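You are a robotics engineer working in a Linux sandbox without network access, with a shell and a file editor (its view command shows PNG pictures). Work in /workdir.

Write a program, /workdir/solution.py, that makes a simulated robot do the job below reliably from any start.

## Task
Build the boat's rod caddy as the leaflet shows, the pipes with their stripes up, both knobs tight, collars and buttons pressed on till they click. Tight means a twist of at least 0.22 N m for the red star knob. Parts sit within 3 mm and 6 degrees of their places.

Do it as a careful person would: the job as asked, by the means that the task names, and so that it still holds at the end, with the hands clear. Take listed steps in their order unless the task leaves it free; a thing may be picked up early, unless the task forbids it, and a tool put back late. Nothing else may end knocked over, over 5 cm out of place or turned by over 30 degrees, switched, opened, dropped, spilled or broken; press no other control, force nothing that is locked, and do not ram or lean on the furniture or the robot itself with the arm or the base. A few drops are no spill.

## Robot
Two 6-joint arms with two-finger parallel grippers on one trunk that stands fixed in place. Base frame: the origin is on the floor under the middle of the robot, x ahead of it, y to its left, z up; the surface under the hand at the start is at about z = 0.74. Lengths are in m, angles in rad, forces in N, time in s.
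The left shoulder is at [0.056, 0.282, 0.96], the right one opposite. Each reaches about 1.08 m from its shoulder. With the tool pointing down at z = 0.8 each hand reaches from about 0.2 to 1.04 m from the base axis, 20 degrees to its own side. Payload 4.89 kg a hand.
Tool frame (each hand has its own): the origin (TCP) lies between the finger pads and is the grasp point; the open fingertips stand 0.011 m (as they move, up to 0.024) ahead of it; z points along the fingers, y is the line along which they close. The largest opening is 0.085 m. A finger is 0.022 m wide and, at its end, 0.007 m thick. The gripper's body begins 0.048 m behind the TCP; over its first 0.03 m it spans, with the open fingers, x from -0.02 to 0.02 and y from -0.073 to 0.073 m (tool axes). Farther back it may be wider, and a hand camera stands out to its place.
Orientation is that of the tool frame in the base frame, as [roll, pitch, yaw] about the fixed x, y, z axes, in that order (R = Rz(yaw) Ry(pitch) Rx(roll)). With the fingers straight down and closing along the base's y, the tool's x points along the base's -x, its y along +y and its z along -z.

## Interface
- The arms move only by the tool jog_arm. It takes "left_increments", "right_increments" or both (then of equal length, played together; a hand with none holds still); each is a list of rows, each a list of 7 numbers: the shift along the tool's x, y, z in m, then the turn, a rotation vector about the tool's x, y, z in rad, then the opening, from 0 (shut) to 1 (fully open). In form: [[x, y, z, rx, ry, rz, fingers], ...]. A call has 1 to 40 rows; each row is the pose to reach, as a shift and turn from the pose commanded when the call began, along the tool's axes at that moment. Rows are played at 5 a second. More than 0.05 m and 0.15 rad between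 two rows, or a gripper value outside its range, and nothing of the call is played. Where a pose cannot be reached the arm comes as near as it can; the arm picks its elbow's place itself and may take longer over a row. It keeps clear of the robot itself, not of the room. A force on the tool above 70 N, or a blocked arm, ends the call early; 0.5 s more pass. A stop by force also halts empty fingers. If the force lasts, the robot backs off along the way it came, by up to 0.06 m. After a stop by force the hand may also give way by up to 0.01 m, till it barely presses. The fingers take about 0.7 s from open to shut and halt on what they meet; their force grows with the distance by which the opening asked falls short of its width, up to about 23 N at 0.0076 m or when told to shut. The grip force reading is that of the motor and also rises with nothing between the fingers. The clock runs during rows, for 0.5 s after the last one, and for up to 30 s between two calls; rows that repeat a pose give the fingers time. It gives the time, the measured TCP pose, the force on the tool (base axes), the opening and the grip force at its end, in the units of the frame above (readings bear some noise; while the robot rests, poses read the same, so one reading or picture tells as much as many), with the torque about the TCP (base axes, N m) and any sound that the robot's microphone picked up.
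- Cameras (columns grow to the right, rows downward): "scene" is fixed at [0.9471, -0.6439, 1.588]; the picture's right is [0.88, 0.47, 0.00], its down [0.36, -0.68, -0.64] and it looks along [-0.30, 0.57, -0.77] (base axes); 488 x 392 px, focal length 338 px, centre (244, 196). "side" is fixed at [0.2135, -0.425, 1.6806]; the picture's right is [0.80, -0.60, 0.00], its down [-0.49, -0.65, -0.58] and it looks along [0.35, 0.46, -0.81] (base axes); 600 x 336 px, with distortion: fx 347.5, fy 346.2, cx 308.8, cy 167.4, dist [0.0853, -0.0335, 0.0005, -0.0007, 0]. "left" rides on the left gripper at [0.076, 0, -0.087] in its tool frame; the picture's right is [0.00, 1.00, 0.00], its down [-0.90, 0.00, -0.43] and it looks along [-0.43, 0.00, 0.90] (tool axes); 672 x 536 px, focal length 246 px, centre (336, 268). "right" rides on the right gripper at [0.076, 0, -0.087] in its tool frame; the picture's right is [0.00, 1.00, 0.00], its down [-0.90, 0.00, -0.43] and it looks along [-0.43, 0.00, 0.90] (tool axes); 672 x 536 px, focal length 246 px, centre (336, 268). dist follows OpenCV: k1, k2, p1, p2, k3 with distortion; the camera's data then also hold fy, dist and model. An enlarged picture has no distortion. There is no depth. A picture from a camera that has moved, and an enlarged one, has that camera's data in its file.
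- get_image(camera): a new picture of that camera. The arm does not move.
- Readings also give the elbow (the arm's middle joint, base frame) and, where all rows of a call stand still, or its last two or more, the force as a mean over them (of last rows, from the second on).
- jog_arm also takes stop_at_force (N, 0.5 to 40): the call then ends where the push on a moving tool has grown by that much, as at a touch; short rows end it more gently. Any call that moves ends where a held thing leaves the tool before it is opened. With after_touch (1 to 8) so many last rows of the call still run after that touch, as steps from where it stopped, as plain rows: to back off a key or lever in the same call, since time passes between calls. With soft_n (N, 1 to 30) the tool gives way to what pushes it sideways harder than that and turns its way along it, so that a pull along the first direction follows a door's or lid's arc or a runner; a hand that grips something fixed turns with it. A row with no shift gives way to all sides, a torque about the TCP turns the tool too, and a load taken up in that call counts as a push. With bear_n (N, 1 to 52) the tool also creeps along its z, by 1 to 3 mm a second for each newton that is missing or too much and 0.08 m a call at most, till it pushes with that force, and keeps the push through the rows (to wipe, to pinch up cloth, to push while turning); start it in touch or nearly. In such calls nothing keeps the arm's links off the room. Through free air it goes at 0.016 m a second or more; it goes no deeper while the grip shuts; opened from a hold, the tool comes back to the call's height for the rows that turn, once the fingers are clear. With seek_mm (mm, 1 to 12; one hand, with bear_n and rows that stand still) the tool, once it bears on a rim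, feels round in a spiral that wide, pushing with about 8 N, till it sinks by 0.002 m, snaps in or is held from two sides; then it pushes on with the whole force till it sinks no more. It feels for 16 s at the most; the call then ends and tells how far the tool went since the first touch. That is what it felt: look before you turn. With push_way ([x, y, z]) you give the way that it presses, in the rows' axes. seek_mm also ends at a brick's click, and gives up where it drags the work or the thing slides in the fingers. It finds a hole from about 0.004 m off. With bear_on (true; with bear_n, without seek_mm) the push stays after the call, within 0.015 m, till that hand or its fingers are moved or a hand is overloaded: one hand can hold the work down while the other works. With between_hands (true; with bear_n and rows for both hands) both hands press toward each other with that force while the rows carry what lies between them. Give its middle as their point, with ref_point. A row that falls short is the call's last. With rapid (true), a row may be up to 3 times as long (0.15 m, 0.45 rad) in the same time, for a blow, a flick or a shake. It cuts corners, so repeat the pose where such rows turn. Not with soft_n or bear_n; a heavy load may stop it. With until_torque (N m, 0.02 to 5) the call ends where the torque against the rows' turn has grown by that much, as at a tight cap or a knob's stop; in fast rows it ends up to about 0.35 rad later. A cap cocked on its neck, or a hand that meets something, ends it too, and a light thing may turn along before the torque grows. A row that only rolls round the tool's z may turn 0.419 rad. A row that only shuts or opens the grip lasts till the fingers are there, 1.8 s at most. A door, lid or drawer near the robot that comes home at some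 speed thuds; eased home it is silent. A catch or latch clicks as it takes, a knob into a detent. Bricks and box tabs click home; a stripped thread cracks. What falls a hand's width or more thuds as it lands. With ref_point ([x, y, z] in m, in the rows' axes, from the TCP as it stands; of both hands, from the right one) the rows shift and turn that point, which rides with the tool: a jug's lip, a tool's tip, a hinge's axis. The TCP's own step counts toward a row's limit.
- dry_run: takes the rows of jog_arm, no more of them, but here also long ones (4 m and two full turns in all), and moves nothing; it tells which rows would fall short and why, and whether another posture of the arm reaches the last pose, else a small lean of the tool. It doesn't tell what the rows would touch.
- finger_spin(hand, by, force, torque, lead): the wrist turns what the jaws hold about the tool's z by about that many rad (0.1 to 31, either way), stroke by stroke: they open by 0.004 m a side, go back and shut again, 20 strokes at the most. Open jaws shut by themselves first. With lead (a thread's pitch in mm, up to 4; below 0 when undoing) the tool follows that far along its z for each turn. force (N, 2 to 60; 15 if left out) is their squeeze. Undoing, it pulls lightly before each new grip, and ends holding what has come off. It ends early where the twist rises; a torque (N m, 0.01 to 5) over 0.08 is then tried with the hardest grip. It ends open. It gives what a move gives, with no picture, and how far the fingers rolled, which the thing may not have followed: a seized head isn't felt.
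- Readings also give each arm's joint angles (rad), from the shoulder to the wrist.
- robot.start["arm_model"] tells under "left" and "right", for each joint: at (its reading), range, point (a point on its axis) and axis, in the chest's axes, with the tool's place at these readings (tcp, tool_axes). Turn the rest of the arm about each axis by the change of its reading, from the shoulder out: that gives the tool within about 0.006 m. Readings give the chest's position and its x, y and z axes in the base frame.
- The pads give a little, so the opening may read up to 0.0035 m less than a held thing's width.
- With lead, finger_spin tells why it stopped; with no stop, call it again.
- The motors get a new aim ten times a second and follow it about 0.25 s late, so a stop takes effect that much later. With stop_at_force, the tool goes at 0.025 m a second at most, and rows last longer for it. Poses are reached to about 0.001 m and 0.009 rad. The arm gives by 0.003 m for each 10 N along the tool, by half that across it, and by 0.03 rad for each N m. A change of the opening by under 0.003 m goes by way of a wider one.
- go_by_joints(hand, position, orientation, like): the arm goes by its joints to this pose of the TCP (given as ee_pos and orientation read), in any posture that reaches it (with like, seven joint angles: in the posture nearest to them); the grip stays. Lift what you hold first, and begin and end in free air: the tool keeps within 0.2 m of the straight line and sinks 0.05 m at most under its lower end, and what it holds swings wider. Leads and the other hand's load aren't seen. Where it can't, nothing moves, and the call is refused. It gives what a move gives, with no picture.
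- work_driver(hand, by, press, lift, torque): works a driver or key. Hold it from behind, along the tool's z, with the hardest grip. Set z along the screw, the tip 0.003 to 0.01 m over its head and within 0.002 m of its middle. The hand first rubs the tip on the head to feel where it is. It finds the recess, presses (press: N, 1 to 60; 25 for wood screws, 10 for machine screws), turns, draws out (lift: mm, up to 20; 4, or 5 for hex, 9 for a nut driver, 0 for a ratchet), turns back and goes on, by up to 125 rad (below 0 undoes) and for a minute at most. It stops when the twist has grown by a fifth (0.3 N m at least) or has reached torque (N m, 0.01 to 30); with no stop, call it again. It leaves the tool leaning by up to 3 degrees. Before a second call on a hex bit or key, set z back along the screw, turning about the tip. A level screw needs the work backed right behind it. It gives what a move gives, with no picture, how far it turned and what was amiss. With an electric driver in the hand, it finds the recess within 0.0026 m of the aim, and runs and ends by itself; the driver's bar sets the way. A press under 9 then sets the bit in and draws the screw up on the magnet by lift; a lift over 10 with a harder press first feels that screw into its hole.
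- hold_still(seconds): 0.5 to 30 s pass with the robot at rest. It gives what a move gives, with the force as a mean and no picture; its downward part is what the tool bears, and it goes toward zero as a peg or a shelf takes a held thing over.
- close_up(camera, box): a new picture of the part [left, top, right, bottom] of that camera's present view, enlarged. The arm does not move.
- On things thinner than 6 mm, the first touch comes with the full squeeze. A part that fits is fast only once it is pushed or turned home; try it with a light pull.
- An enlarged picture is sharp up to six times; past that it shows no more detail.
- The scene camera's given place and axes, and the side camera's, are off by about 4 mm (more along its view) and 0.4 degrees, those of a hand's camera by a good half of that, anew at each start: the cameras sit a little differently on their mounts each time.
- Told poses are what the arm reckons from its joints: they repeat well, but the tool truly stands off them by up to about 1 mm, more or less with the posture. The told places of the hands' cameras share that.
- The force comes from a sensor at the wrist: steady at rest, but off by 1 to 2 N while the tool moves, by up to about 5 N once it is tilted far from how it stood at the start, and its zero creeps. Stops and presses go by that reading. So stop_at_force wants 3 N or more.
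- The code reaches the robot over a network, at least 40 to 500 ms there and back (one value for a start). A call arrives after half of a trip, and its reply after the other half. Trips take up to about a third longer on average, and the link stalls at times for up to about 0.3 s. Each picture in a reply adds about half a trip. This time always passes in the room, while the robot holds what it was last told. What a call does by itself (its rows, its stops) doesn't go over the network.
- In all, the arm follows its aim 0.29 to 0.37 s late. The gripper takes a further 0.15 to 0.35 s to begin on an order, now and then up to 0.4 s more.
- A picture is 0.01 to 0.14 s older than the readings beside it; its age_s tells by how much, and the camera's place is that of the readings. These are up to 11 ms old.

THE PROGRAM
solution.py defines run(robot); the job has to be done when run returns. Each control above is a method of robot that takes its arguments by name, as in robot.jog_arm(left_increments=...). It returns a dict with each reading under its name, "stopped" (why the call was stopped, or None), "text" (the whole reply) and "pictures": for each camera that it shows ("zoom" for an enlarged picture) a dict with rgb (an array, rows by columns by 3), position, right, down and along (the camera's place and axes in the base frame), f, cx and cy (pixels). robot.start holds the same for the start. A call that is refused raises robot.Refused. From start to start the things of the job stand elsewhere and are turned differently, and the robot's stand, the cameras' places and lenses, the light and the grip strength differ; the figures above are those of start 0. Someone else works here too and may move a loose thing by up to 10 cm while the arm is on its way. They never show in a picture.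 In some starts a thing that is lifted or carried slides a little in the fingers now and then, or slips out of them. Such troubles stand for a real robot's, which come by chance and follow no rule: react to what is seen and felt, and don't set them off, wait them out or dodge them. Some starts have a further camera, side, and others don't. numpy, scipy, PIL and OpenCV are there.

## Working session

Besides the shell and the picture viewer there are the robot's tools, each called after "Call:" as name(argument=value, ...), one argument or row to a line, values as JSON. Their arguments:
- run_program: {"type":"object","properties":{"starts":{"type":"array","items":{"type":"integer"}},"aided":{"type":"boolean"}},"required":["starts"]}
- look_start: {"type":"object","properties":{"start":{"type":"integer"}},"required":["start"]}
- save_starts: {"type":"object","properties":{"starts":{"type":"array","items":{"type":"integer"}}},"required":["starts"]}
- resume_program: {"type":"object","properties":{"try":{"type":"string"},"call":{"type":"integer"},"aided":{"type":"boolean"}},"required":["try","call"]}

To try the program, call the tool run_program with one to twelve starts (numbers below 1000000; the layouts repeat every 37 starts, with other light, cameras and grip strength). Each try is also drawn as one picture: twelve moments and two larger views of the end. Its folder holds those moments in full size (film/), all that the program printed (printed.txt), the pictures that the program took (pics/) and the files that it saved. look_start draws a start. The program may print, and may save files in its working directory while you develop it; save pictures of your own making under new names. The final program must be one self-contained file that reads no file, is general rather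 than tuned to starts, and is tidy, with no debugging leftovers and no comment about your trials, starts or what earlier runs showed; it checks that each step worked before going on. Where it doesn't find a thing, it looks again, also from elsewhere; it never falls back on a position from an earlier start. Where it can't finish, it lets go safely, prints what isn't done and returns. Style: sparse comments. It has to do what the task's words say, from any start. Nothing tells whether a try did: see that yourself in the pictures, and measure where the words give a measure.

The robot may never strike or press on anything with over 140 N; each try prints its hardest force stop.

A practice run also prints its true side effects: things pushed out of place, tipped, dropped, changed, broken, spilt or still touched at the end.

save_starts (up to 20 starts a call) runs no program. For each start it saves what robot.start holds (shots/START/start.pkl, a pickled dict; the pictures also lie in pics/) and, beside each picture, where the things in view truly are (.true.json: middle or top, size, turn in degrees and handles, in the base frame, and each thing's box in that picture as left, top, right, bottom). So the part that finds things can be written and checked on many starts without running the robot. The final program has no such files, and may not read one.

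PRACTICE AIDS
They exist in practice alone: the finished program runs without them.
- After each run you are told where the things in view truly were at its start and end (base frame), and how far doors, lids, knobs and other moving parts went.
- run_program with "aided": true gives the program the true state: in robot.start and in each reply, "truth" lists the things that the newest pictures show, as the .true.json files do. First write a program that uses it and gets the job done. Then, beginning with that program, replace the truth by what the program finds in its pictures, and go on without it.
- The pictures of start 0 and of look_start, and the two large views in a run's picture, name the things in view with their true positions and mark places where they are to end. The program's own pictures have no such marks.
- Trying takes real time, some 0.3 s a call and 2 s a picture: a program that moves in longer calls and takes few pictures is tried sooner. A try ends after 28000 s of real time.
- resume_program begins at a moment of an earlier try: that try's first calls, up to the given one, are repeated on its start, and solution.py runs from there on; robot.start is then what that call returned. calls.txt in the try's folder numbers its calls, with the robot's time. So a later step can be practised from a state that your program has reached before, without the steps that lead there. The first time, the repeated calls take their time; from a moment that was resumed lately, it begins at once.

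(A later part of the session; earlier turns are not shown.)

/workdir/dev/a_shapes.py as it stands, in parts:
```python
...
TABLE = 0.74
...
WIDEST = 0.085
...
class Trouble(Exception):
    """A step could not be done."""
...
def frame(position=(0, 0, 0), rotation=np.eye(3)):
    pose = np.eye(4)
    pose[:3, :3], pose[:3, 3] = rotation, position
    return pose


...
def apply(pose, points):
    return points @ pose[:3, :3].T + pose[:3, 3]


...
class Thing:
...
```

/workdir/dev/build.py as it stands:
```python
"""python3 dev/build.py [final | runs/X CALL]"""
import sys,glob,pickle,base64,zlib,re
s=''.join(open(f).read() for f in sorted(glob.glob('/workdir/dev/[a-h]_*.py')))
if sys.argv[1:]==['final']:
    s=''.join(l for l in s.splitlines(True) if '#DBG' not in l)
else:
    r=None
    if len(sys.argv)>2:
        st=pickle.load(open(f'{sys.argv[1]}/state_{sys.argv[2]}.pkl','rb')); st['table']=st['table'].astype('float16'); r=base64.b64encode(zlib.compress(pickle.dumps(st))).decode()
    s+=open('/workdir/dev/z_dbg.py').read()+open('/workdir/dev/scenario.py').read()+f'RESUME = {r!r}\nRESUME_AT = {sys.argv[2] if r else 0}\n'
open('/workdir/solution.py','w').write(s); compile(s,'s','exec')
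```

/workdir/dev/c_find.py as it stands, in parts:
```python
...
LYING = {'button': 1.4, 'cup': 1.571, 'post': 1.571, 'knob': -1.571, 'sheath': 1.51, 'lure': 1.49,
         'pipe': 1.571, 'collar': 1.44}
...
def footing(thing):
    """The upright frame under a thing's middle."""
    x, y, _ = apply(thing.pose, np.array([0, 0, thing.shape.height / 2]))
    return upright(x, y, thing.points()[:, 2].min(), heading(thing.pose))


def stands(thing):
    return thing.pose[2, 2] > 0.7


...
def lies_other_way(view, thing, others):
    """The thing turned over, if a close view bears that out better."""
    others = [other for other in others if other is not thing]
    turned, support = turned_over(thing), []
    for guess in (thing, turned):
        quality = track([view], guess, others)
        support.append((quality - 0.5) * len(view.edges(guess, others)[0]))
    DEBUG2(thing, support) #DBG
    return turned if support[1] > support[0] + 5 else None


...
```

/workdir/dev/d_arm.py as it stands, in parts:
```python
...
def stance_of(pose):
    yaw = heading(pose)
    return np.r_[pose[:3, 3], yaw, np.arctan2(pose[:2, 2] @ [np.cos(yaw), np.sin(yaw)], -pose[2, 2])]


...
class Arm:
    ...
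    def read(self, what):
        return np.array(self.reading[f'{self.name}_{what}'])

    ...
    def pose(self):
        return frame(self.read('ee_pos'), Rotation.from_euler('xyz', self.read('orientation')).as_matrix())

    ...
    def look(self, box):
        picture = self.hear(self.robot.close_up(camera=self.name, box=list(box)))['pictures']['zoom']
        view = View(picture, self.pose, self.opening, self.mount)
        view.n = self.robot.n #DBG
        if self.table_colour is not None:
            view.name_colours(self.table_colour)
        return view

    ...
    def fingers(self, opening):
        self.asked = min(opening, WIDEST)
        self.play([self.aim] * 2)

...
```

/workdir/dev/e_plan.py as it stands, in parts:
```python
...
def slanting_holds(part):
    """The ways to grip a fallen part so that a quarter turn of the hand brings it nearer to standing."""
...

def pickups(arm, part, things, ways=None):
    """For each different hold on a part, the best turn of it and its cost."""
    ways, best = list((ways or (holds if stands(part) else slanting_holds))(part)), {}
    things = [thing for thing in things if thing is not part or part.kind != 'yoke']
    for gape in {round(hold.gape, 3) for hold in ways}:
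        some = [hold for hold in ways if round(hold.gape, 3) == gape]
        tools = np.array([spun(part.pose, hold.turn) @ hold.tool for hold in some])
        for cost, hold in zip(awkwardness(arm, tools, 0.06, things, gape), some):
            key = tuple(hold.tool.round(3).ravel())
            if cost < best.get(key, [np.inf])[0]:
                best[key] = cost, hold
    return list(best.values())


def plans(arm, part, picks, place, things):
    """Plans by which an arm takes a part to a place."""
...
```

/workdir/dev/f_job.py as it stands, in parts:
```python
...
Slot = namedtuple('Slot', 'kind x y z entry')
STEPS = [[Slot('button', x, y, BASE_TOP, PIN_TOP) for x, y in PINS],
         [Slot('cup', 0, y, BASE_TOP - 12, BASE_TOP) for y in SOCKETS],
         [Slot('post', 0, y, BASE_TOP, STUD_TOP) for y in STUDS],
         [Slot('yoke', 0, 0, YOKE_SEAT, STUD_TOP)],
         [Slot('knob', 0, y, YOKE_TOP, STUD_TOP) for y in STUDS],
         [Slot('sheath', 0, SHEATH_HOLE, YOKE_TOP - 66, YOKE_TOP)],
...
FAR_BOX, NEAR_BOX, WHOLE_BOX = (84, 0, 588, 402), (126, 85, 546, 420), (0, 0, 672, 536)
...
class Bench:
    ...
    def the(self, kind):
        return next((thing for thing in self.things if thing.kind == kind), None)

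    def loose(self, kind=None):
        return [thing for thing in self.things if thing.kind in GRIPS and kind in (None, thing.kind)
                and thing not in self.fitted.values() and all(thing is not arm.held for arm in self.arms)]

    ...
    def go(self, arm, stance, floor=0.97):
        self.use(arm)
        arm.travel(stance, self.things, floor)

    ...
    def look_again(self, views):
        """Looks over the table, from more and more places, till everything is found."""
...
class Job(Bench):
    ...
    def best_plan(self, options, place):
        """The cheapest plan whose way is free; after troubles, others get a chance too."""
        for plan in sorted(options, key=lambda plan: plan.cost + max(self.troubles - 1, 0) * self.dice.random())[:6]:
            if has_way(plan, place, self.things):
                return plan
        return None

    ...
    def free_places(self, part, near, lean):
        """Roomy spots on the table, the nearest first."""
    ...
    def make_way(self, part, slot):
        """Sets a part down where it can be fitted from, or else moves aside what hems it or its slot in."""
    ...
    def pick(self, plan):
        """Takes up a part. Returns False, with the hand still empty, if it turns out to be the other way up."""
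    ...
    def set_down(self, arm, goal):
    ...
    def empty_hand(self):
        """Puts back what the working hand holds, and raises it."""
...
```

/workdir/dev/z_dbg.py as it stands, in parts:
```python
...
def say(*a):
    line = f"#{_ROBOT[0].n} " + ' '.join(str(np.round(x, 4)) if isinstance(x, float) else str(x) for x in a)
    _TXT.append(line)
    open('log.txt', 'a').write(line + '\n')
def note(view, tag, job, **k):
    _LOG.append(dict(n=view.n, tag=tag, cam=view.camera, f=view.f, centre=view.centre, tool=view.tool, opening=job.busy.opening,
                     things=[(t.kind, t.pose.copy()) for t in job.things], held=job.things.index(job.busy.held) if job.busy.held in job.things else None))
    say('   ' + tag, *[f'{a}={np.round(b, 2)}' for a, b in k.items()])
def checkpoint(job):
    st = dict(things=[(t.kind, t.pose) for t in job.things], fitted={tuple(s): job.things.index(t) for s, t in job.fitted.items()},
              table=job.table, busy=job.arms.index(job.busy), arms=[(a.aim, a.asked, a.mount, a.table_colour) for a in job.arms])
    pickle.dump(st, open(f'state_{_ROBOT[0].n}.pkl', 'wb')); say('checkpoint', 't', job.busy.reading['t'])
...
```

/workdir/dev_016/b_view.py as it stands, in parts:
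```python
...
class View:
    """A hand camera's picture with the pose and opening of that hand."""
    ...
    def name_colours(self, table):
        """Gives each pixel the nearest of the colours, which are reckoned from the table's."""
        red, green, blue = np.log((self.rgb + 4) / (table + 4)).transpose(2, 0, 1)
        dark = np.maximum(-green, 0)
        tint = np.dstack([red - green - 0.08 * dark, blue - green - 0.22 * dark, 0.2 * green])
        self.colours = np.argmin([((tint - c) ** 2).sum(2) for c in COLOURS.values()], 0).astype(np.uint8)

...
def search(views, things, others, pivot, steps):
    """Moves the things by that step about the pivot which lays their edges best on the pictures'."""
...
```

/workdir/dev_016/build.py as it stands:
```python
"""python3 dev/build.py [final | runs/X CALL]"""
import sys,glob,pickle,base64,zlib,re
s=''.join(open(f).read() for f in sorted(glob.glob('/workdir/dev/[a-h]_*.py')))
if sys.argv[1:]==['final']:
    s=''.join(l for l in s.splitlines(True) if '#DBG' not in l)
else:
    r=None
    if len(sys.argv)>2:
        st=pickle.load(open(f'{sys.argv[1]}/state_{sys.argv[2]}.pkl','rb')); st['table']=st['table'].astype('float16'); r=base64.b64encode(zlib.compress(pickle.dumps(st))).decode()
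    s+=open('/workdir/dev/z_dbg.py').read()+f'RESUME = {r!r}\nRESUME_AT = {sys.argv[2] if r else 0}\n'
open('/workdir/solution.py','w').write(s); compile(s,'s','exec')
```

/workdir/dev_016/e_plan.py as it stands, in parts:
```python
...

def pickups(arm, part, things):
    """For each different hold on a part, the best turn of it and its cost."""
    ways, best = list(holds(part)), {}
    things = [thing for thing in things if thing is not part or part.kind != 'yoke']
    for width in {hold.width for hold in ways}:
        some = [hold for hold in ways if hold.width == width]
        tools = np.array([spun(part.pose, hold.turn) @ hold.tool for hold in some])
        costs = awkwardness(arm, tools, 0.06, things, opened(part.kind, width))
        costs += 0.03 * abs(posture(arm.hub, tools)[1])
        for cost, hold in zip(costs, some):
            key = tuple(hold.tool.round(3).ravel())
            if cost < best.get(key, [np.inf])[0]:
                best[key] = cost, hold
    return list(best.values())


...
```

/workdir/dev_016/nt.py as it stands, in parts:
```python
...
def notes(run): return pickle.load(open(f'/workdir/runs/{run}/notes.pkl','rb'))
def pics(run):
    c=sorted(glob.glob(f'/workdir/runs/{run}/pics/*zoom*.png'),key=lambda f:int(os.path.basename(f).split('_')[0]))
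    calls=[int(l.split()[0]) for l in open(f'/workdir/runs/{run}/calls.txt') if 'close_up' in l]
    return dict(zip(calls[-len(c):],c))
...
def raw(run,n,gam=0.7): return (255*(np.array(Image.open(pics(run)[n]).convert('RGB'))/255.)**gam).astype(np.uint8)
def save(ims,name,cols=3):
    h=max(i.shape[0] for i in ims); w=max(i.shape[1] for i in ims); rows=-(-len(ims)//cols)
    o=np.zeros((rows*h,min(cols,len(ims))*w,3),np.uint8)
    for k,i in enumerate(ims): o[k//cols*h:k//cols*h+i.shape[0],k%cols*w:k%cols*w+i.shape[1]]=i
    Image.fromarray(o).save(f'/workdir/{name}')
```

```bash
        arm.in_hand = np.linalg.inv(arm.pose) @ part.pose
        note(view, 'held', self, q=best[0], d=step_between(pivot, part.pose @ np.linalg.inv(before) @ pivot) * 1e3) #DBG

    def aim_for(self, arm, slot):
        """Looks at the held part and its slot. Returns the pose in which it is to end."""
        view = arm.look(box_for(slot.kind))
        if not self.locate_caddy([view]):
            raise Trouble('the caddy is not where it was')
        self.see_held(arm, view)
        seat = self.seat(slot)
        if slot.kind == 'collar':
            pipe = next(part for other, part in self.fitted.items() if other.kind == 'pipe' and other.y == slot.y)
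            refine([view], [pipe], self.things, pipe.pose, (0.0003, 0.0003, 0, 0.005, 0.005, 0))
            seat = shifted(seat, (apply(pipe.pose, UP * pipe.shape.height) - seat[:3, 3]) * [1, 1, 0])
        return spun(seat, heading(arm.held.pose) - heading(seat) if slot.kind == 'knob'
                    else nearest_turn(slot.kind, arm.held.pose, seat))

    def insert(self, arm, slot):
        """Brings the held part into its slot, feeling about where it meets a rim."""
        part, drop = arm.held, (slot.entry - slot.z) * MM
        seat = self.aim_for(arm, slot)
        rims = [seat[2, 3] + drop] + [seat[2, 3] + 0.0235] * (slot.kind == 'pipe')
        slack = {'button': 0.006, 'collar': 0.008, 'knob': drop + 0.002}.get(slot.kind, 0.003)
        height = drop + 0.004
        for attempt, offset in enumerate(FEELING):
            goal = shifted(seat, [*offset, height])
            if height < drop - 0.02:
                # Already in the upper hole: swing the foot about it.
                swing = np.r_[0, 0, 0, offset[1], -offset[0], 0] / (drop - height)
                goal = move_about(frame(seat[:3, 3] + UP * (drop - 0.006)), swing) @ shifted(seat, UP * height)
            arm.settle(goal @ np.linalg.inv(arm.in_hand))
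            say('   settled', step_between(goal, part.pose) * 1e3) #DBG
            self.lower(arm, seat[2, 3] - 0.002, 5 if slot.kind == 'knob' else 11, rims)
            height = part.pose[2, 3] - seat[2, 3]
            if height < slack:
                return
            height += 0.003
            if attempt in (0, 4):
                arm.play([shifted(arm.aim, UP * 0.003)] * 2)
                seat = self.aim_for(arm, slot)
        raise Trouble(f'the {slot.kind} does not go in')

    def press(self, arm, depth, force):
        arm.play([shifted(arm.aim, -UP * down) for down in np.arange(0.0007, depth, 0.0007)], stop_at_force=force)
        say('   pressed', arm.pose[2, 3] * 1e3, arm.read('wrist_force'), arm.clicked) #DBG

    def press_home(self, arm, part):
        """Presses on a part's top with the fingertips."""
        arm.asked = opening = 0.045 if part.kind == 'collar' else 0.004
        top = apply(part.pose, UP * part.shape.height)
        tools = poses_of([[*top[:2], top[2] + fingertip(opening) + 0.006, yaw, 0] for yaw in ALL_ROUND])
        costs = awkwardness(arm, tools, 0.02, [thing for thing in self.things if thing is not part], opening)
        if costs.min() < np.inf:
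            tool = tools[np.argmin(costs + 0.1 * abs(wrap(ALL_ROUND - heading(arm.pose))))]
            self.go(arm, raised(stance_of(tool), 0.014), 0)
            arm.settle(tool, MM / 2, 2)
            self.press(arm, 0.027, 40)
            arm.aim = arm.pose
            arm.play(arm.line(poses_of(self.clear_of(part, stance_of(tool), 0.025))[0], 0.015))

    def tighten(self, arm, zero):
        """Turns on in small steps till the wrist bears the twist. Returns the greatest twist that it felt."""
        twist = 0
        for _ in range(20):
            arm.turn(0.1, 0.06)
            twist = max(twist, arm.read('moment')[2] - zero)
            say('   tighten', arm.roll, zero, arm.read('moment'), arm.read('wrist_force'), arm.opening) #DBG
            if twist > TIGHT:
                arm.turn(0.1, 0.06)
                break
        return twist

    def screw(self, arm, slot):
        """Runs the held knob down its stud with a light grip and tightens it. Returns whether it is tight."""
        knob, lobe, tight = arm.held, np.pi / 5, False
        left, arm.held = knob.pose[2, 3] - self.seat(slot)[2, 3], None
        for _ in range(16):
            first = arm.roll
            free = arm.turn(2.9 - first, until_torque=0.12)
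            say('   stroke', round(arm.roll - first, 2), arm.pose[:3, 3] * 1e3, arm.read('wrist_force'), arm.read('moment'), arm.opening, free) #DBG
            sunk = np.clip((arm.roll - first) / (2 * np.pi) * THREAD_LEAD, 0, max(left, 0))
            left -= sunk
            arm.fingers(arm.width + 0.009)
            arm.turn(-((arm.roll + 2.9) // lobe) * lobe)
            arm.play([shifted(arm.aim, -UP * sunk)])
            zero = arm.read('moment')[2]
            arm.fingers(arm.width - 0.003 if free else 0)
            if tight := not free and self.tighten(arm, zero) > TIGHT_ENOUGH:
                break
        arm.held = knob
        return tight

    def is_seated(self, views, part, slot):
        quality, _ = self.in_slot(views, part, slot)
        error = part.pose[:3, 3] - self.seat(slot)[:3, 3]
        note(views[-1], 'seated', self, q=quality, d=error * 1e3) #DBG
        return quality > 0.4 and np.hypot(*error[:2]) < 0.0025 and abs(error[2]) < 0.004

    def fit(self, slot, plan):
        arm, part = plan.arm, plan.part
        say(f'== {slot.kind} {slot.y} {arm.name} cost {plan.cost:.2f}', stance_of(spun(part.pose, plan.hold.turn) @ plan.hold.tool), stance_of(plan.goal @ plan.hold.tool)[3:]) #DBG
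        if not self.pick(plan):
            return
        self.go(arm, raised(stance_of(plan.goal @ np.linalg.inv(arm.in_hand)), self.place_of(slot).drop + HOVER), 0)
        arm.clicked, clicks = False, slot.kind in ('button', 'collar')
        self.insert(arm, slot)
        if clicks and not arm.clicked:
            self.press(arm, 0.012, 20 if slot.kind == 'button' else 12)
        fast = slot.kind != 'knob' or self.screw(arm, slot)
        self.release(arm)
        for _ in range(2):
            if clicks and not arm.clicked:
                self.press_home(arm, part)
        view = arm.look(box_for(slot.kind))
        self.locate_caddy([view])
        seated = self.is_seated([view], part, slot)
        say('   RESULT', arm.clicked if clicks else fast, seated) #DBG
        if not (arm.clicked if clicks else fast and seated):
            raise Trouble(f'the {slot.kind} is not home')
        part.pose = spun(self.seat(slot), heading(part.pose) - heading(self.seat(slot)))
        self.fitted[slot], self.troubles = part, 0

    def empty_hand(self):
        """Puts back what the working hand holds, and raises it."""
        arm = self.busy
        arm.aim = arm.pose
        if arm.held:
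            try:
                if not arm.creep(shifted(arm.aim, UP * min(0.03, arm.ceiling(stance_of(arm.pose)))), 15):
                    raise Trouble(f'the {arm.held.kind} is stuck')
                self.set_down(arm, arm.origin)
            except Trouble:
                if arm.held:
                    arm.aim = arm.pose
                    self.lower(arm, TABLE - 0.005, 3)
                    self.release(arm)
        elif arm.gape:
            arm.fingers(min(arm.opening + 0.012, max(arm.gape, arm.opening)))
        arm.aim = arm.pose
        arm.play(arm.line(shifted(arm.aim, UP * min(0.08, arm.ceiling(stance_of(arm.pose))))))

    def build(self):
        if not self.things: #DBG
            self.survey() #DBG
        if False: #DBG
          self.survey()
        scenario(self) #DBG
        mishap = False
        for _ in range(70):
            if not self.open_slots():
                return
            try:
                if mishap:
                    self.empty_hand()
                    self.look_again([self.busy.look(WHOLE_BOX)])
                    mishap = False
                checkpoint(self) #DBG
                part, slot, plan = self.choose(self.open_slots())
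                if plan:
                    self.fit(slot, plan)
                else:
                    self.make_way(part, slot)
            except Trouble as trouble:
                say('TROUBLE', trouble) #DBG
                self.troubles, mishap = self.troubles + 1, True
                if self.troubles > 6:
                    raise

    def inspect(self):
        """Looks the caddy over. Returns the slots whose parts are not there."""
        arm, views = self.busy, []
        arm.asked, (x, y, _) = WIDEST, self.the('base').pose[:3, 3]
        for aside in (0.1, -0.1):
            self.go(arm, [x - 0.14, y + aside * arm.side, 1.05, 0, 0.1], 1.05)
            views.append(arm.look(FAR_BOX))
        self.locate_caddy(views, 0.012)
        shares = {slot: colour_share(views, part, self.things, 0.2) for slot, part in self.fitted.items()}
        say('inspect', [(s.kind, v and round(v, 2)) for s, v in shares.items()]) #DBG
        return [slot for slot, share in shares.items() if share is not None and share < 0.25]

    def finish(self):
        """Lets go, looks the work over, takes the hands away and tells what is not done."""
        undone = [slot for step in STEPS for slot in step if slot not in self.fitted]
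        try:
            if undone and self.busy:
                self.empty_hand()
            if self.fitted:
                undone += self.inspect()
            if self.busy:
                self.park(self.busy)
        except Trouble as trouble:
            print('While clearing away:', trouble)
        if undone:
            print('Not done:', ', '.join(f'{slot.kind} at {slot.y:+g} mm' for slot in undone))


def run(robot):
    robot = Traced(robot) #DBG
    job = Job(robot)
    job = restore(job, robot) #DBG
    try:
        job.build()
    except Trouble as trouble:
        print('Stopped:', trouble)
    finally: #DBG
        dump() #DBG
    job.finish()
    dump() #DBG
E
python3 - <<'E'
def sub(f,a,b,n=1):
    s=open(f).read(); assert a in s,(f,a); open(f,'w').write(s.replace(a,b,n))
sub('/workdir/dev/f_job.py','''        if not self.things: #DBG
            self.survey() #DBG
        if False: #DBG
          self.survey()
''','''        self.survey()
''')
sub('/workdir/dev/f_job.py','''        """Finds the base, fits the cameras' mounts on it and finds everything else."""
''','''        """Finds the base, fits the cameras' mounts on it and finds everything else."""
        if self.things: return #DBG
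''')
sub('/workdir/dev/build.py',"+f'RESUME = ","+open('/workdir/dev/scenario.py').read()+f'RESUME = ")
open('/workdir/dev/scenario.py','w').write('def scenario(job): pass\n')
E
python3 dev/build.py; python3 -m pyflakes solution.py 2>&1 | head
python3 - <<'E'
exec(open('/workdir/dev/nt.py').read())
S={}
def DEBUG2(t,s): S.setdefault(t.kind,[]).append(s)
for s in (1,2,3,5):
    r=f'016_start{s}'; st=pickle.load(open(f'runs/{r}/state_26.pkl','rb')); tr=open(f'runs/{r}/trace.txt').read().split('\n')
    for e in notes(r):
        if e['tag']=='above':
            arm=0 if 'left' in tr[e['n']-1] else 1
            v,T=nview(r,e,st['arms'][arm][3]); t=min([t for t in T if t.kind in GRIPS],key=lambda t:apart(t.pose,e['tool']))
            if t.kind not in('post','yoke'): lies_other_way(v,t,T)
for k,a in S.items(): print(k,' '.join(f'{x:.0f}/{y:.0f}' for x,y in a))
E
```

```text
python3.13: No module named pyflakes
button 26/-2 18/-10 16/-12 21/-8 28/1 28/-4 24/2 26/-6 27/-5 28/3 24/-2 24/-6 20/-15 -28/-37 28/-10
cup 63/32 62/29 47/22 62/32 58/36 -62/-31 50/21 54/32 62/33 58/24 59/32 63/34 59/30 59/30
knob 45/-0 37/-2 51/-2 29/-1 33/-1 41/-2 37/-0 45/-1 40/-2
sheath 89/-1 92/-4 76/-16 73/-6
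lure 62/-26 68/-28 36/-27 52/-29
pipe 53/37 52/30 52/28 81/27 79/27 86/31 83/28 85/27 45/25 77/34 69/33 83/36
collar 50/-20 60/-7 60/-3 55/-13 52/-6 34/-19 60/-3 60/-1 59/-9 59/-7 60/-6 60/-6
```

```bash
cd /workdir; cat > dev/sub.py <<'E'
def sub(f,a,b,n=1):
    f='/workdir/dev/'+f; s=open(f).read(); assert a in s,(f,a); open(f,'w').write(s.replace(a,b,n))
E
python3 - <<'E'
exec(open('/workdir/dev/sub.py').read())
sub('e_plan.py',"def pickups(arm, part, things, ways=None):","def pickups(arm, part, things):")
sub('e_plan.py',"list((ways or (holds if stands(part) else slanting_holds))(part))","list(holds(part) if stands(part) else slanting_holds(part))")
sub('c_find.py',"support[1] > support[0] + 5","support[1] > max(support[0] + 5, 0)")
E
cat > dev/scenario.py <<'E'
def tip(job, part, lean):
    global holds
    old, holds = holds, slanting_holds
    try:
        picks = [(arm, pickups(arm, part, job.things)) for arm in job.arms]
        for place in itertools.islice(job.free_places(part, footing(part)[:2, 3], lean), 25):
            plan = job.best_plan([p for arm, some in picks for p in plans(arm, part, some, place, job.things)], place)
            if plan:
                say('TIP', part.kind, lean, plan.arm.name, plan.cost, plan.goal[:3, 3])
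                if job.pick(plan): job.set_down(plan.arm, plan.goal)
                note(plan.arm.look(NEAR_BOX), 'tipped', job)
                return True
        say('TIP no plan', part.kind)
    finally:
        holds = old
def drop(job, part, k):
    seat = job.the('base').pose
    picks = [(arm, pickups(arm, part, job.things)) for arm in job.arms]
    for place in itertools.islice(job.free_places(part, np.array([0.8, part.pose[1, 3]]), 0), 25):
        plan = job.best_plan([p for arm, some in picks for p in plans(arm, part, some, place, job.things)], place)
        if plan:
            say('DROP', part.kind, plan.arm.name, plan.goal[:3, 3])
            job.pick(plan); arm = plan.arm
            s = stance_of(plan.goal @ plan.hold.tool) + [0, 0, 0.12, 0, 0]
            if k is not None: s[:2] = apply(seat, np.array([0.01, k, 0]))[:2]; s[2] += 0.02
            else: s[4] += 0.6 if s[4] < 0.1 else -0.6
            job.go(arm, s, 0); arm.held = None; arm.fingers(WIDEST); job.things.remove(part)
            return
def scenario(job):
    mode = int(round((job.the('base').pose[1, 3] - 0.042) / 0.05))
    kinds = {0: ['post', 'button', 'collar', 'pipe', 'cup', 'sheath', 'lure'], 1: ['knob', 'cup', 'collar', 'button', 'pipe'], 2: ['pipe', 'post', 'lure', 'cup'], 3: ['knob', 'collar', 'sheath', 'button', 'post']}[mode]
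    def guard(f):
        try: f()
        except Trouble as t:
            say('TROUBLE', t); job.empty_hand(); job.look_again([job.busy.look(WHOLE_BOX)])
    for kind in kinds:
        def one():
            part = min(filter(stands, job.loose(kind)), key=lambda p: abs(p.pose[0, 3] - 0.7))
            if mode < 2:
                if tip(job, part, LYING[kind]) and mode == 1: tip(job, part, np.pi)
            else:
                drop(job, part, {'knob': -0.12, 'post': -0.09}.get(kind) if mode == 3 else None)
                job.look_again([job.busy.look(WHOLE_BOX)])
        guard(one)
    say('TRUE', [(t.kind, np.round(footing(t)[:3, 3], 3).tolist(), round(t.pose[2, 2], 1)) for t in job.things if not stands(t)])
    checkpoint(job)
    if mode < 2:
        job.things = [t for t in job.things if stands(t) or t.kind == 'leaflet']
        job.look_again([])
    checkpoint(job)
    for _ in range(16):
        odd = [t for t in job.loose() if not stands(t) or footing(t)[2, 3] > TABLE + 0.005]
        if not odd: break
        guard(lambda: job.make_way(odd[0], next(s for step in STEPS for s in step if s.kind == odd[0].kind)))
        checkpoint(job)
    raise Trouble('scenario over')
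E
python3 dev/build.py
```

```text
(no output)
```

Call:
run_program(
  starts=[0,1,2,3],
)

```text
start 0: the program ran to its end; ended at 888 s after 377 calls; force stops 0; side effects: none; picture: runs/018_start0/film.png
truly, at the start (base frame, m): blue butt cup middle [0.577, -0.296, 0.754], turned 98.0 degrees; white rod pipe middle [0.622, 0.328, 0.822], turned 57.0 degrees; blue butt cup middle [0.869, -0.422, 0.754], turned 109.0 degrees; white rod pipe middle [0.829, 0.488, 0.822], turned -104.0 degrees; blue butt cup middle [0.804, -0.274, 0.754], turned -9.0 degrees; white rod pipe middle [0.91, 0.248, 0.822], turned 105.0 degrees; black post middle [0.921, 0.074, 0.782], turned 5.0 degrees; black post middle [0.725, -0.303, 0.782], turned -154.0 degrees; holed yoke board middle [0.837, 0.042, 0.746], turned -90.0 degrees; green pliers sheath middle [0.628, -0.412, 0.78], turned -50.0 degrees; orange lure cup middle [0.923, -0.136, 0.776], turned 74.0 degrees; flared collar middle [0.575, 0.182, 0.753], turned -59.0 degrees; yellow leash button middle [0.605, 0.461, 0.749], turned -142.0 degrees; flared collar middle [0.736, 0.41, 0.753], turned 59.0 degrees; yellow leash button middle [0.571, 0.011, 0.749], turned 60.0 degrees; flared collar middle [0.878, 0.361, 0.753], turned 73.0 degrees
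truly, at the end (base frame, m): blue butt cup middle [0.577, -0.296, 0.754], turned 98.0 degrees; white rod pipe middle [0.935, 0.48, 0.822], turned -113.0 degrees; blue butt cup middle [0.839, -0.428, 0.754], turned -27.0 degrees; white rod pipe middle [0.829, 0.488, 0.822], turned -104.0 degrees; blue butt cup middle [0.806, -0.265, 0.765], turned 90.0 degrees; white rod pipe middle [0.91, 0.248, 0.822], turned 105.0 degrees; black post middle [0.921, 0.074, 0.782], turned 5.0 degrees; black post middle [0.744, -0.461, 0.782], turned -13.0 degrees; holed yoke board middle [0.837, 0.042, 0.746], turned -90.0 degrees; green pliers sheath middle [0.628, -0.412, 0.78], turned -50.0 degrees; orange lure cup middle [0.967, -0.268, 0.776], turned -95.0 degrees; flared collar middle [0.616, 0.307, 0.753], turned -60.0 degrees; yellow leash button middle [0.605, 0.461, 0.749], turned -142.0 degrees; flared collar middle [0.736, 0.41, 0.753], turned 59.0 degrees; yellow leash button middle [0.571, 0.011, 0.749], turned 60.0 degrees; flared collar middle [0.878, 0.361, 0.753], turned 73.0 degrees
Stopped: scenario over
Not done: button at +87.5 mm, button at +12.5 mm, button at -62.5 mm, cup at +125 mm, cup at +50 mm, cup at -25 mm, post at +200 mm, post at -200 mm, yoke at +0 mm, knob at +200 mm, knob at -200 mm, sheath at -80 mm, lure at -135 mm, pipe at +125 mm, pipe at +50 mm, pipe at -25 mm, collar at +125 mm, collar at +50 mm, collar at -25 mm

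start 1: the program ran to its end; ended at 626 s after 264 calls; force stops 0; side effects: none; picture: runs/018_start1/film.png
truly, at the start (base frame, m): blue butt cup middle [0.871, -0.198, 0.754], turned 101.0 degrees; white rod pipe middle [0.697, 0.404, 0.822], turned -1.0 degrees; blue butt cup middle [0.792, -0.319, 0.754], turned 105.0 degrees; white rod pipe middle [0.686, 0.478, 0.822], turned 130.0 degrees; blue butt cup middle [0.678, -0.324, 0.754], turned 6.0 degrees; white rod pipe middle [0.763, 0.423, 0.822], turned 55.0 degrees; black post middle [0.628, 0.028, 0.782], turned -175.0 degrees; black post middle [0.611, -0.116, 0.782], turned -26.0 degrees; holed yoke board middle [0.878, 0.216, 0.746], turned -89.0 degrees; green pliers sheath middle [0.636, -0.235, 0.78], turned -172.0 degrees; orange lure cup middle [0.793, -0.234, 0.776], turned 105.0 degrees; flared collar middle [0.627, 0.383, 0.753], turned -1.0 degrees; yellow leash button middle [0.614, 0.274, 0.749], turned 43.0 degrees; flared collar middle [0.825, 0.543, 0.753], turned -69.0 degrees; yellow leash button middle [0.813, 0.192, 0.749], turned 40.0 degrees; flared collar middle [0.597, 0.504, 0.753], turned 165.0 degrees
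truly, at the end (base frame, m): 
Stopped: scenario over
Not done: button at +87.5 mm, button at +12.5 mm, button at -62.5 mm, cup at +125 mm, cup at +50 mm, cup at -25 mm, post at +200 mm, post at -200 mm, yoke at +0 mm, knob at +200 mm, knob at -200 mm, sheath at -80 mm, lure at -135 mm, pipe at +125 mm, pipe at +50 mm, pipe at -25 mm, collar at +125 mm, collar at +50 mm, collar at -25 mm

start 2: the program ran to its end; ended at 991 s after 420 calls; force stops 0; side effects: caddy button0 on the floor; picture: runs/018_start2/film.png
truly, at the start (base frame, m): blue butt cup middle [0.909, -0.195, 0.754], turned 63.0 degrees; white rod pipe middle [0.998, 0.451, 0.822], turned -56.0 degrees; blue butt cup middle [0.715, -0.065, 0.754], turned -72.0 degrees; white rod pipe middle [0.857, 0.557, 0.822], turned 123.0 degrees; blue butt cup middle [0.799, -0.238, 0.754], turned 73.0 degrees; white rod pipe middle [0.965, 0.531, 0.822], turned 93.0 degrees; black post middle [0.914, -0.113, 0.782], turned 149.0 degrees; black post middle [0.664, 0.051, 0.782], turned 87.0 degrees; holed yoke board middle [0.983, 0.144, 0.746], turned -95.0 degrees; green pliers sheath middle [0.989, -0.22, 0.78], turned -156.0 degrees; orange lure cup middle [0.829, -0.146, 0.776], turned -17.0 degrees; flared collar middle [0.72, 0.208, 0.753], turned 91.0 degrees; yellow leash button middle [0.728, 0.554, 0.749], turned -112.0 degrees; flared collar middle [0.753, 0.479, 0.753], turned 40.0 degrees; yellow leash button middle [0.87, 0.463, 0.749], turned 73.0 degrees; flared collar middle [0.7, 0.642, 0.753], turned 136.0 degrees
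truly, at the end (base frame, m): blue butt cup middle [0.909, -0.195, 0.754], turned 63.0 degrees; white rod pipe middle [0.998, 0.451, 0.822], turned -56.0 degrees; blue butt cup middle [0.717, -0.08, 0.765], turned -96.0 degrees; white rod pipe middle [0.868, 0.731, 0.761], turned 86.0 degrees; blue butt cup middle [0.799, -0.238, 0.754], turned 73.0 degrees; white rod pipe middle [0.978, 0.527, 0.822], turned 93.0 degrees; black post middle [0.914, -0.113, 0.782], turned 149.0 degrees; black post middle [0.731, 0.07, 0.751], turned 152.0 degrees; holed yoke board middle [0.983, 0.144, 0.746], turned -95.0 degrees; green pliers sheath middle [0.989, -0.22, 0.78], turned -156.0 degrees; orange lure cup middle [0.74, -0.179, 0.776], turned -13.0 degrees; flared collar middle [0.775, 0.596, 0.753], turned -149.0 degrees; yellow leash button middle [-0.084, 0.404, 0.009], turned -99.0 degrees; flared collar middle [0.744, 0.5, 0.753], turned 30.0 degrees; yellow leash button middle [0.808, 0.532, 0.749], turned 103.0 degrees; flared collar middle [0.7, 0.642, 0.753], turned 136.0 degrees
Stopped: scenario over
Not done: button at +87.5 mm, button at +12.5 mm, button at -62.5 mm, cup at +125 mm, cup at +50 mm, cup at -25 mm, post at +200 mm, post at -200 mm, yoke at +0 mm, knob at +200 mm, knob at -200 mm, sheath at -80 mm, lure at -135 mm, pipe at +125 mm, pipe at +50 mm, pipe at -25 mm, collar at +125 mm, collar at +50 mm, collar at -25 mm

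start 3: the program ran to its end; ended at 705 s after 318 calls; force stops 0; side effects: none; picture: runs/018_start3/film.png
truly, at the start (base frame, m): blue butt cup middle [0.793, -0.243, 0.754], turned 3.0 degrees; white rod pipe middle [0.815, 0.617, 0.822], turned -176.0 degrees; blue butt cup middle [0.835, -0.077, 0.754], turned -66.0 degrees; white rod pipe middle [0.72, 0.58, 0.822], turned 160.0 degrees; blue butt cup middle [0.664, -0.302, 0.754], turned 14.0 degrees; white rod pipe middle [0.648, 0.664, 0.822], turned 70.0 degrees; black post middle [0.607, 0.03, 0.782], turned 51.0 degrees; black post middle [0.895, -0.15, 0.782], turned -81.0 degrees; holed yoke board middle [0.852, 0.202, 0.746], turned -91.0 degrees; green pliers sheath middle [0.601, -0.033, 0.78], turned -4.0 degrees; orange lure cup middle [0.744, -0.129, 0.776], turned -39.0 degrees; flared collar middle [0.7, 0.477, 0.753], turned -7.0 degrees; yellow leash button middle [0.591, 0.376, 0.749], turned 156.0 degrees; flared collar middle [0.801, 0.501, 0.753], turned -42.0 degrees; yellow leash button middle [0.624, 0.473, 0.749], turned 42.0 degrees; flared collar middle [0.637, 0.569, 0.753], turned -48.0 degrees
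truly, at the end (base frame, m): blue butt cup middle [0.793, -0.243, 0.754], turned 3.0 degrees; white rod pipe middle [0.815, 0.617, 0.822], turned -176.0 degrees; blue butt cup middle [0.835, -0.077, 0.754], turned -66.0 degrees; white rod pipe middle [0.72, 0.58, 0.822], turned 160.0 degrees; blue butt cup middle [0.664, -0.302, 0.754], turned 14.0 degrees; white rod pipe middle [0.648, 0.664, 0.822], turned 70.0 degrees; black post middle [0.734, 0.103, 0.804], turned 26.0 degrees; black post middle [0.895, -0.15, 0.782], turned -81.0 degrees; holed yoke board middle [0.852, 0.202, 0.746], turned -91.0 degrees; green pliers sheath middle [0.658, -0.139, 0.754], turned -39.0 degrees; orange lure cup middle [0.744, -0.129, 0.776], turned -39.0 degrees; flared collar middle [0.724, 0.52, 0.753], turned -7.0 degrees; yellow leash button middle [0.591, 0.376, 0.749], turned 156.0 degrees; flared collar middle [0.801, 0.501, 0.753], turned -42.0 degrees; yellow leash button middle [0.624, 0.473, 0.749], turned 42.0 degrees; flared collar middle [0.637, 0.569, 0.753], turned -48.0 degrees
Stopped: scenario over
Not done: button at +87.5 mm, button at +12.5 mm, button at -62.5 mm, cup at +125 mm, cup at +50 mm, cup at -25 mm, post at +200 mm, post at -200 mm, yoke at +0 mm, knob at +200 mm, knob at -200 mm, sheath at -80 mm, lure at -135 mm, pipe at +125 mm, pipe at +50 mm, pipe at -25 mm, collar at +125 mm, collar at +50 mm, collar at -25 mm
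```

```bash
cd /workdir; sed -i "s/    raise Trouble('scenario over')/    dump(); raise SystemExit/" dev/scenario.py; for s in 0 1; do echo "--- $s"; awk '/TIP/{p=1} p' runs/018_start$s/log.txt | grep -vE "checkpoint|stage|caddy q|lowered|support|lacking \{\}" | sed 's/ *d=.*//; s/\(gripped [0-9.]*\).*/\1/; s/np.float64//g' | cut -c1-210 | awk '/^#[0-9]+    (above|gripped|held|tipped)/{$1=""; printf " |%s",$0; next} {printf "\n%s",$0}'; echo; done
```

```text
--- 0

#26 TIP post 1.571 right 2.7291 [ 0.72 -0.33  0.75] | above q=0.8 | gripped 0.024 | held q=0.83 | tipped
#42 TIP button 1.4 right 2.5511 [ 0.65 -0.28  0.75] | above q=0.74 | gripped 0.0192 | held q=0.89 | tipped
#58 TIP collar 1.44 left 2.625 [0.76 0.4  0.76] | above q=0.98 | gripped 0.054
#66 TROUBLE the collar is not well in the fingers
#75 TIP pipe 1.571 left 2.7072 [1.01 0.43 0.76] | above q=0.94 | gripped 0.042 | held q=0.38 | tipped
#89 TIP cup 1.571 right 2.9093 [ 0.82 -0.27  0.76] | above q=0.97 | gripped 0.0492 | held q=0.84 | tipped
#106 TIP no plan sheath
#106 TIP lure 1.49 right 2.7952 [ 0.99 -0.15  0.76] | above q=0.79 | gripped 0.042
#115 TROUBLE the lure left the fingers
#124 gone lure [ 0.93 -0.14  0.92]
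#124    best_of 20 [('lure', (0.46), [0.931, -0.229, 0.74], (0.1))] next [0.4  0.36]
#124 TRUE [('leaflet', [1.069, 0.116, 0.74], (0.5)), ('pipe', [0.971, 0.502, 0.74], (-0.0)), ('cup', [0.807, -0.264, 0.74], (-0.0)), ('post', [0.745, -0.366, 0.74], (-0.0)), ('button', [0.647, -0.262, 0.74], (0
#130    best_of 19 [('pipe', (0.82), [0.972, 0.502, 0.74], (-0.0))] next [0.23 0.19]
#130    best_of 19 [('lure', (0.43), [0.93, -0.229, 0.74], (0.1))] next [0.4  0.38]
#130    best_of 12 [('cup', (0.88), [0.807, -0.264, 0.74], (-0.0))] next [0.46 0.19]
#130    best_of 13 [('post', (0.81), [0.745, -0.367, 0.74], (-0.0))] next [0.32 0.1 ]
#130    best_of 5 [('button', (0.87), [0.647, -0.262, 0.74], (0.2))] next [0.5  0.09]
#130 relocate pipe -0.0 [1.01 0.43] [0.94 0.5 ] left 2.9782 | above q=0.78 | gripped 0.0412 | held q=0.51
#146 relocate lure 0.1 [ 0.94 -0.26] [ 0.9  -0.24] right 2.6026
#149    changed
#149 TROUBLE something has been moved
#158 gone pipe [0.94 0.49 0.74]
#158 gone lure [ 0.93 -0.26  0.76]
#158    best_of 56 [('pipe', (0.48), [0.967, 0.532, 0.74], (-0.0))] next [0.44 0.41]
#158    best_of 9 [('lure', (0.81), [0.93, -0.226, 0.74], (0.1))] next [0.42 0.27]
#158 relocate knob 1.0 [0.61 0.09] [ 0.62 -0.04] left 1.0291 | above q=0.94 | gripped 0.0348 | held q=0.9
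#174 relocate post -0.0 [ 0.77 -0.4 ] [ 0.74 -0.46] right 3.0068 | above q=0.74 | gripped 0.024 | held q=0.75
#191 relocate button 0.2 [ 0.65 -0.27] [ 0.62 -0.2 ] right 2.8267 | above q=0.6 | gripped 0.0196 | held q=0.93
#206 relocate collar 1.0 [0.58 0.18] [0.62 0.31] left 3.6171 | above q=0.82 | gripped 0.0536 | held q=0.78
#222 relocate lure 0.1 [ 0.93 -0.19] [ 0.97 -0.27] right 2.4771 | above q=0.71 | gripped 0.042 | held q=0.86
#239 relocate cup 1.0 [ 0.87 -0.42] [ 0.84 -0.43] right 0.9163 | above q=0.97 | gripped 0.0492 | held q=0.95
#254 relocate cup 1.0 [ 0.84 -0.43] [ 0.84 -0.43] right 0.9426 | above q=0.98 | gripped 0.0488 | held q=0.94
#269 relocate cup 1.0 [ 0.84 -0.43] [ 0.84 -0.43] right 0.9426 | above q=0.97 | gripped 0.0488 | held q=0.93
#284 relocate cup 1.0 [ 0.84 -0.43] [ 0.84 -0.43] right 0.9426 | above q=0.98 | gripped 0.0492 | held q=0.95
#299 relocate cup 1.0 [ 0.84 -0.43] [ 0.84 -0.43] right 0.9426 | above q=0.98 | gripped 0.0488 | held q=0.94
#314 relocate cup 1.0 [ 0.84 -0.43] [ 0.84 -0.43] right 0.9426 | above q=0.98 | gripped 0.0488 | held q=0.94
#329 relocate cup 1.0 [ 0.84 -0.43] [ 0.84 -0.43] right 0.9426 | above q=0.99 | gripped 0.0492 | held q=0.93
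#344 relocate cup 1.0 [ 0.84 -0.43] [ 0.84 -0.43] right 0.9426 | above q=0.98 | gripped 0.0488 | held q=0.94
#359 relocate cup 1.0 [ 0.84 -0.43] [ 0.84 -0.43] right 0.9426 | above q=0.98 | gripped 0.0488 | held q=0.94
--- 1

#26 TIP no plan knob
#26 TIP cup 1.571 right 2.6861 [ 0.69 -0.32  0.76] | above q=0.98 | gripped 0.0485 | held q=0.77 | tipped
#42 TIP no plan cup
#42 TIP collar 1.44 right 2.8369 [0.63 0.38 0.76] | above q=1.0 | gripped 0.054
#49 TROUBLE the collar is not well in the fingers
#58 TIP button 1.4 left 2.2184 [0.62 0.28 0.75] | above q=0.71 | gripped 0.0192 | held q=0.92 | tipped
#75 TIP no plan button
#75 TIP pipe 1.571 left 2.8637 [1.01 0.46 0.76] | above q=0.91 | gripped 0.0422 | held q=0.73 | tipped
#89 TIP no plan pipe
#89 TRUE [('leaflet', [1.037, 0.156, 0.74], (0.5)), ('pipe', [0.968, 0.532, 0.74], (-0.0)), ('cup', [0.677, -0.333, 0.74], (-0.0)), ('button', [0.616, 0.276, 0.74], (0.2))]
#95    best_of 13 [('pipe', (0.86), [0.973, 0.535, 0.74], (-0.0))] next [0.04 0.03]
#95    best_of 9 [] next [0.09 0.09]
#95    best_of 6 [('button', (0.82), [0.619, 0.275, 0.74], (0.2))] next [0.58 0.53]
#95 lacking {'cup': 1}
#102    best_of 11 [('cup', (0.87), [0.677, -0.334, 0.74], (-0.0))] next [0.36 0.17]
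#102 relocate pipe -0.0 [1.01 0.46] [0.94 0.53] left 2.939 | above q=0.91 | gripped 0.0422 | held q=0.96
#119 relocate button 0.2 [0.63 0.28] [0.62 0.28] left 2.397 | above q=0.81 | gripped 0.0189 | held q=0.89
#134 relocate button 1.0 [0.81 0.19] [ 0.62 -0.04] left 1.1953 | above q=0.93 | gripped 0.0196 | held q=1.0
#149 relocate sheath 1.0 [ 0.64 -0.24] [ 0.84 -0.11] right 0.864 | above q=0.95 | gripped 0.0318 | held q=0.91
#165 relocate button 1.0 [0.62 0.28] [0.58 0.34] left 1.1396 | above q=0.95 | gripped 0.02 | held q=0.88
#181 relocate cup 1.0 [ 0.79 -0.32] [ 0.84 -0.33] right 0.9765 | above q=0.98 | gripped 0.0492 | held q=0.93
#198 relocate knob 1.0 [ 0.71 -0.21] [ 0.87 -0.27] right 1.2872 | above q=0.8 | gripped 0.0348 | held q=1.0
#213 relocate button 1.0 [0.59 0.12] [ 0.58 -0.08] left 1.5503 | above q=0.95 | gripped 0.02 | held q=0.91
#229 relocate lure 1.0 [ 0.79 -0.24] [ 0.87 -0.43] right 0.8862 | above q=0.83 | gripped 0.05 | held q=0.88
#245 relocate cup -0.0 [ 0.67 -0.34] [ 0.68 -0.33] right 2.6847 | above q=0.77 | gripped 0.0485 | held q=0.6
```

```bash
cd /workdir; cat > dev/lg.sh <<'E'
# lg.sh RUN FROMPATTERN
awk "/$2/{p=1} p" /workdir/runs/$1/log.txt | grep -vE "checkpoint|stage|caddy q|lowered|support|lacking \{\}|settled|stroke|tighten" | sed 's/ *d=.*//; s/\(gripped [0-9.]*\).*/\1/; s/np.float64//g' | cut -c1-${3:-190} | awk '/^#[0-9]+    (above|gripped|held|tipped|seated|RESULT|pressed)/{$1=""; printf " |%s",$0; next} {printf "\n%s",$0}'; echo
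E
for s in 2 3; do echo "--- $s"; sh dev/lg.sh 018_start$s DROP | head -34; done; python3 - <<'E'
import re,glob
Q={}
for f in glob.glob('/workdir/runs/018_*/log.txt'):
    for l in open(f):
        if l.startswith('#26') and 'best_of' in l:
            for k,q in re.findall(r"\('(\w+)', (?:np.float64\()?([0-9.]+)",l): Q.setdefault(k,[]).append(float(q))
print({k:(min(v),max(v)) for k,v in Q.items()})
E
```

```text
--- 2

#26 DROP pipe left [0.81 0.56 0.74] | above q=0.86 | gripped 0.0419
#42 gone button [0.73 0.56 0.74]
#42    best_of 50 [('pipe', (0.38), [0.968, 0.184, 0.752], (-0.0))] next [0.37 0.34]
#42    best_of 3 [] next [0.12 0.1 ]
#42 lacking {'button': 1}
#49 gone pipe [0.98 0.27 0.77]
#49    best_of 48 [] next [0.34 0.32]
#49    best_of 3 [] next [0.12 0.11]
#49 lacking {'pipe': 1, 'button': 1}
#55    best_of 48 [('pipe', (0.37), [0.966, 0.158, 0.752], (-0.0))] next [0.37 0.35]
#55    best_of 3 [] next [0.12 0.12]
#55 lacking {'button': 1}
#62 gone pipe [0.97 0.24 0.77]
#62    best_of 48 [('pipe', (0.4), [0.965, 0.159, 0.752], (-0.0))] next [0.36 0.36]
#62    best_of 3 [] next [0.14 0.13]
#62 lacking {'button': 1}
#62 DROP post right [0.71 0.05 0.74] | above q=0.92 | gripped 0.0228
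#80 gone pipe [0.97 0.24 0.77]
#80    best_of 54 [('pipe', (0.37), [0.953, 0.014, 0.752], (-0.0))] next [0.33 0.32]
#80    best_of 13 [('post', (0.79), [0.731, 0.07, 0.74], (-0.0))] next [0.18 0.03]
#80    best_of 4 [] next [0.14 0.13]
#80 lacking {'button': 1}
#87 gone pipe [ 0.95 -0.06  0.77]
#87    best_of 49 [] next [0.32 0.31]
#87    best_of 3 [] next [0.15 0.12]
#87 lacking {'pipe': 1, 'button': 1}
#93    best_of 48 [('pipe', (0.37), [0.966, 0.161, 0.752], (-0.0))] next [0.34 0.33]
#93    best_of 3 [] next [0.15 0.13]
#93 lacking {'button': 1}
#100 gone pipe [0.97 0.24 0.77]
#100    best_of 48 [('pipe', (0.4), [0.965, 0.159, 0.752], (-0.0))] next [0.36 0.35]
#100    best_of 3 [] next [0.15 0.15]
#100 lacking {'button': 1}
--- 3

#26 DROP knob left [0.62 0.21 0.74] | above q=0.74 | gripped 0.0348
#45 gone button [0.59 0.38 0.74]
#45    best_of 2 [('knob', (0.99), [0.724, 0.059, 0.762], (1.0))] next [0.2]
#45    best_of 7 [('button', (0.59), [0.591, 0.376, 0.74], (1.0))] next [0.45 0.36]
#45 DROP collar left [0.71 0.5  0.74]
#49    changed
#49 TROUBLE something has been moved
#58 gone collar [0.71 0.47 0.74]
#58    best_of 1 [('collar', (0.67), [0.724, 0.52, 0.74], (1.0))] next []
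#58 DROP sheath right [ 0.68 -0.2   0.74] | above q=0.88 | gripped 0.0319
#76 gone button [ 0.66 -0.11  0.74]
#76    best_of 10 [('sheath', (0.83), [0.659, -0.139, 0.74], (0.1))] next [0.15 0.13]
#76    best_of 1 [('button', (0.7), [0.654, -0.041, 0.74], (1.0))] next []
#76 DROP button right [ 0.71 -0.08  0.74]
#80 TROUBLE other way up button
#89    best_of 1 [('button', (0.65), [0.654, -0.041, 0.74], (1.0))] next []
#89 DROP post right [0.62 0.02 0.74] | above q=0.64 | gripped 0.0228
#106 gone button [ 0.65 -0.04  0.74]
#106    best_of 55 [('post', (0.54), [0.706, -0.03, 0.762], (-0.0))] next [0.42 0.37]
#106    best_of 7 [('button', (0.73), [0.654, -0.038, 0.74], (-1.0))] next [0.56 0.52]
#106 TRUE [('leaflet', [1.044, 0.11, 0.74], (0.5)), ('sheath', [0.659, -0.139, 0.74], (0.1)), ('post', [0.706, -0.03, 0.762], (-0.0)), ('button', [0.654, -0.038, 0.74], (-1.0))]
#106 relocate knob 1.0 [0.72 0.06] [0.68 0.47] left 1.88
#111    changed
#111 TROUBLE something has been moved
#120 gone button [0.59 0.38 0.74]
#120 gone post [ 0.75 -0.02  0.77]
#120    best_of 53 [('post', (0.38), [0.83, 0.362, 0.752], (1.0))] next [0.38 0.37]
#120    best_of 7 [('button', (0.58), [0.591, 0.376, 0.74], (1.0))] next [0.45 0.37]
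#120 relocate knob 1.0 [0.72 0.06] [0.68 0.47] left 1.9024
#124    changed
#124 TROUBLE something has been moved
#133 gone post [0.83 0.36 0.75]
#133    best_of 52 [('post', (0.55), [0.706, 0.402, 0.762], (-0.0))] next [0.49 0.39]
{'base': (0.99, 1.0), 'yoke': (1.0, 1.0), 'leaflet': (0.81, 0.88), 'pipe': (0.83, 0.99), 'sheath': (0.81, 0.95), 'lure': (0.9, 0.98), 'cup': (0.62, 0.84), 'collar': (0.65, 0.82), 'post': (0.86, 0.99), 'knob': (0.82, 0.99), 'button': (0.61, 0.8)}
```

```bash
cd /workdir; cat >> dev/nt.py <<'E'
import re
CAM=frame((0.076,0,-0.087),Rotation.from_matrix(np.array([[0,1,0],[-0.9,0,-0.4347],[-0.4347,0,0.9]]).T).as_matrix())
def state(run,n=None):
    ns=sorted(int(f.split('_')[-1][:-4]) for f in glob.glob(f'/workdir/runs/{run}/state_*.pkl'))
    n=max([k for k in ns if n is None or k<=n] or ns[:1]); return pickle.load(open(f'/workdir/runs/{run}/state_{n}.pkl','rb'))
def tview(run,n):
    st=state(run); f=pics(run)[n]; j=json.load(open(f.replace('.png','.json'))); j['rgb']=np.array(Image.open(f).convert('RGB'))
    tr=[l for l in open(f'/workdir/runs/{run}/trace.txt') if int(l.split()[0])<=n]; a=0 if 'left' in tr[-1] else 1
    w=[float(re.search(r' w([0-9.]+)',l)[1]) for l in tr if ' jog_arm '+'lr'[a] in l][-1]
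    v=View(j,np.eye(4),w,st['arms'][a][2]); v.tool=v.told@np.linalg.inv(CAM); v.raw=j['rgb']; v.name_colours(st['arms'][a][3]); v.n=n; return v
def things_at(run,n): return [Thing(*t) for t in [e for e in notes(run) if e['n']<=n][-1]['things']]
class Fake:
    start={h+k:v for h in('left','right') for k,v in(('_ee_pos',[.5,0,1]),('_orientation',[3.14,0,3.14]),('_grip_width',.085))}
say=note=lambda *a,**k:0
def job_at(run,n):
    st=state(run,n); job=Job(Fake()); job.things=[Thing(*t) for t in st['things']]; job.table=st['table']; job.busy=job.arms[st['busy']]
    job.fitted={Slot(*k):job.things[i] for k,i in st['fitted'].items()}; return job
E
python3 - <<'E'
exec(open('/workdir/dev/nt.py').read())
print([n for n in pics('018_start2') if 30<n<63],[n for n in pics('018_start3') if 76<n<112])
save([raw('018_start2',38),raw('018_start3',104),raw('018_start3',80)[100:400,200:480],raw('018_start2',78)],'m.png',2)
print(open('runs/018_start3/log.txt').read().count('support'),[l for l in open('runs/018_start3/log.txt') if 'support button' in l])
E
```

```text
[36, 38, 40, 42, 45, 47, 49, 51, 53, 55, 58, 60, 62] [78, 80, 83, 85, 87, 89, 91, 93, 100, 102, 104, 106, 109, 111]
3 ['#80    support button 1.0 [ 8. 23.]\n']
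```

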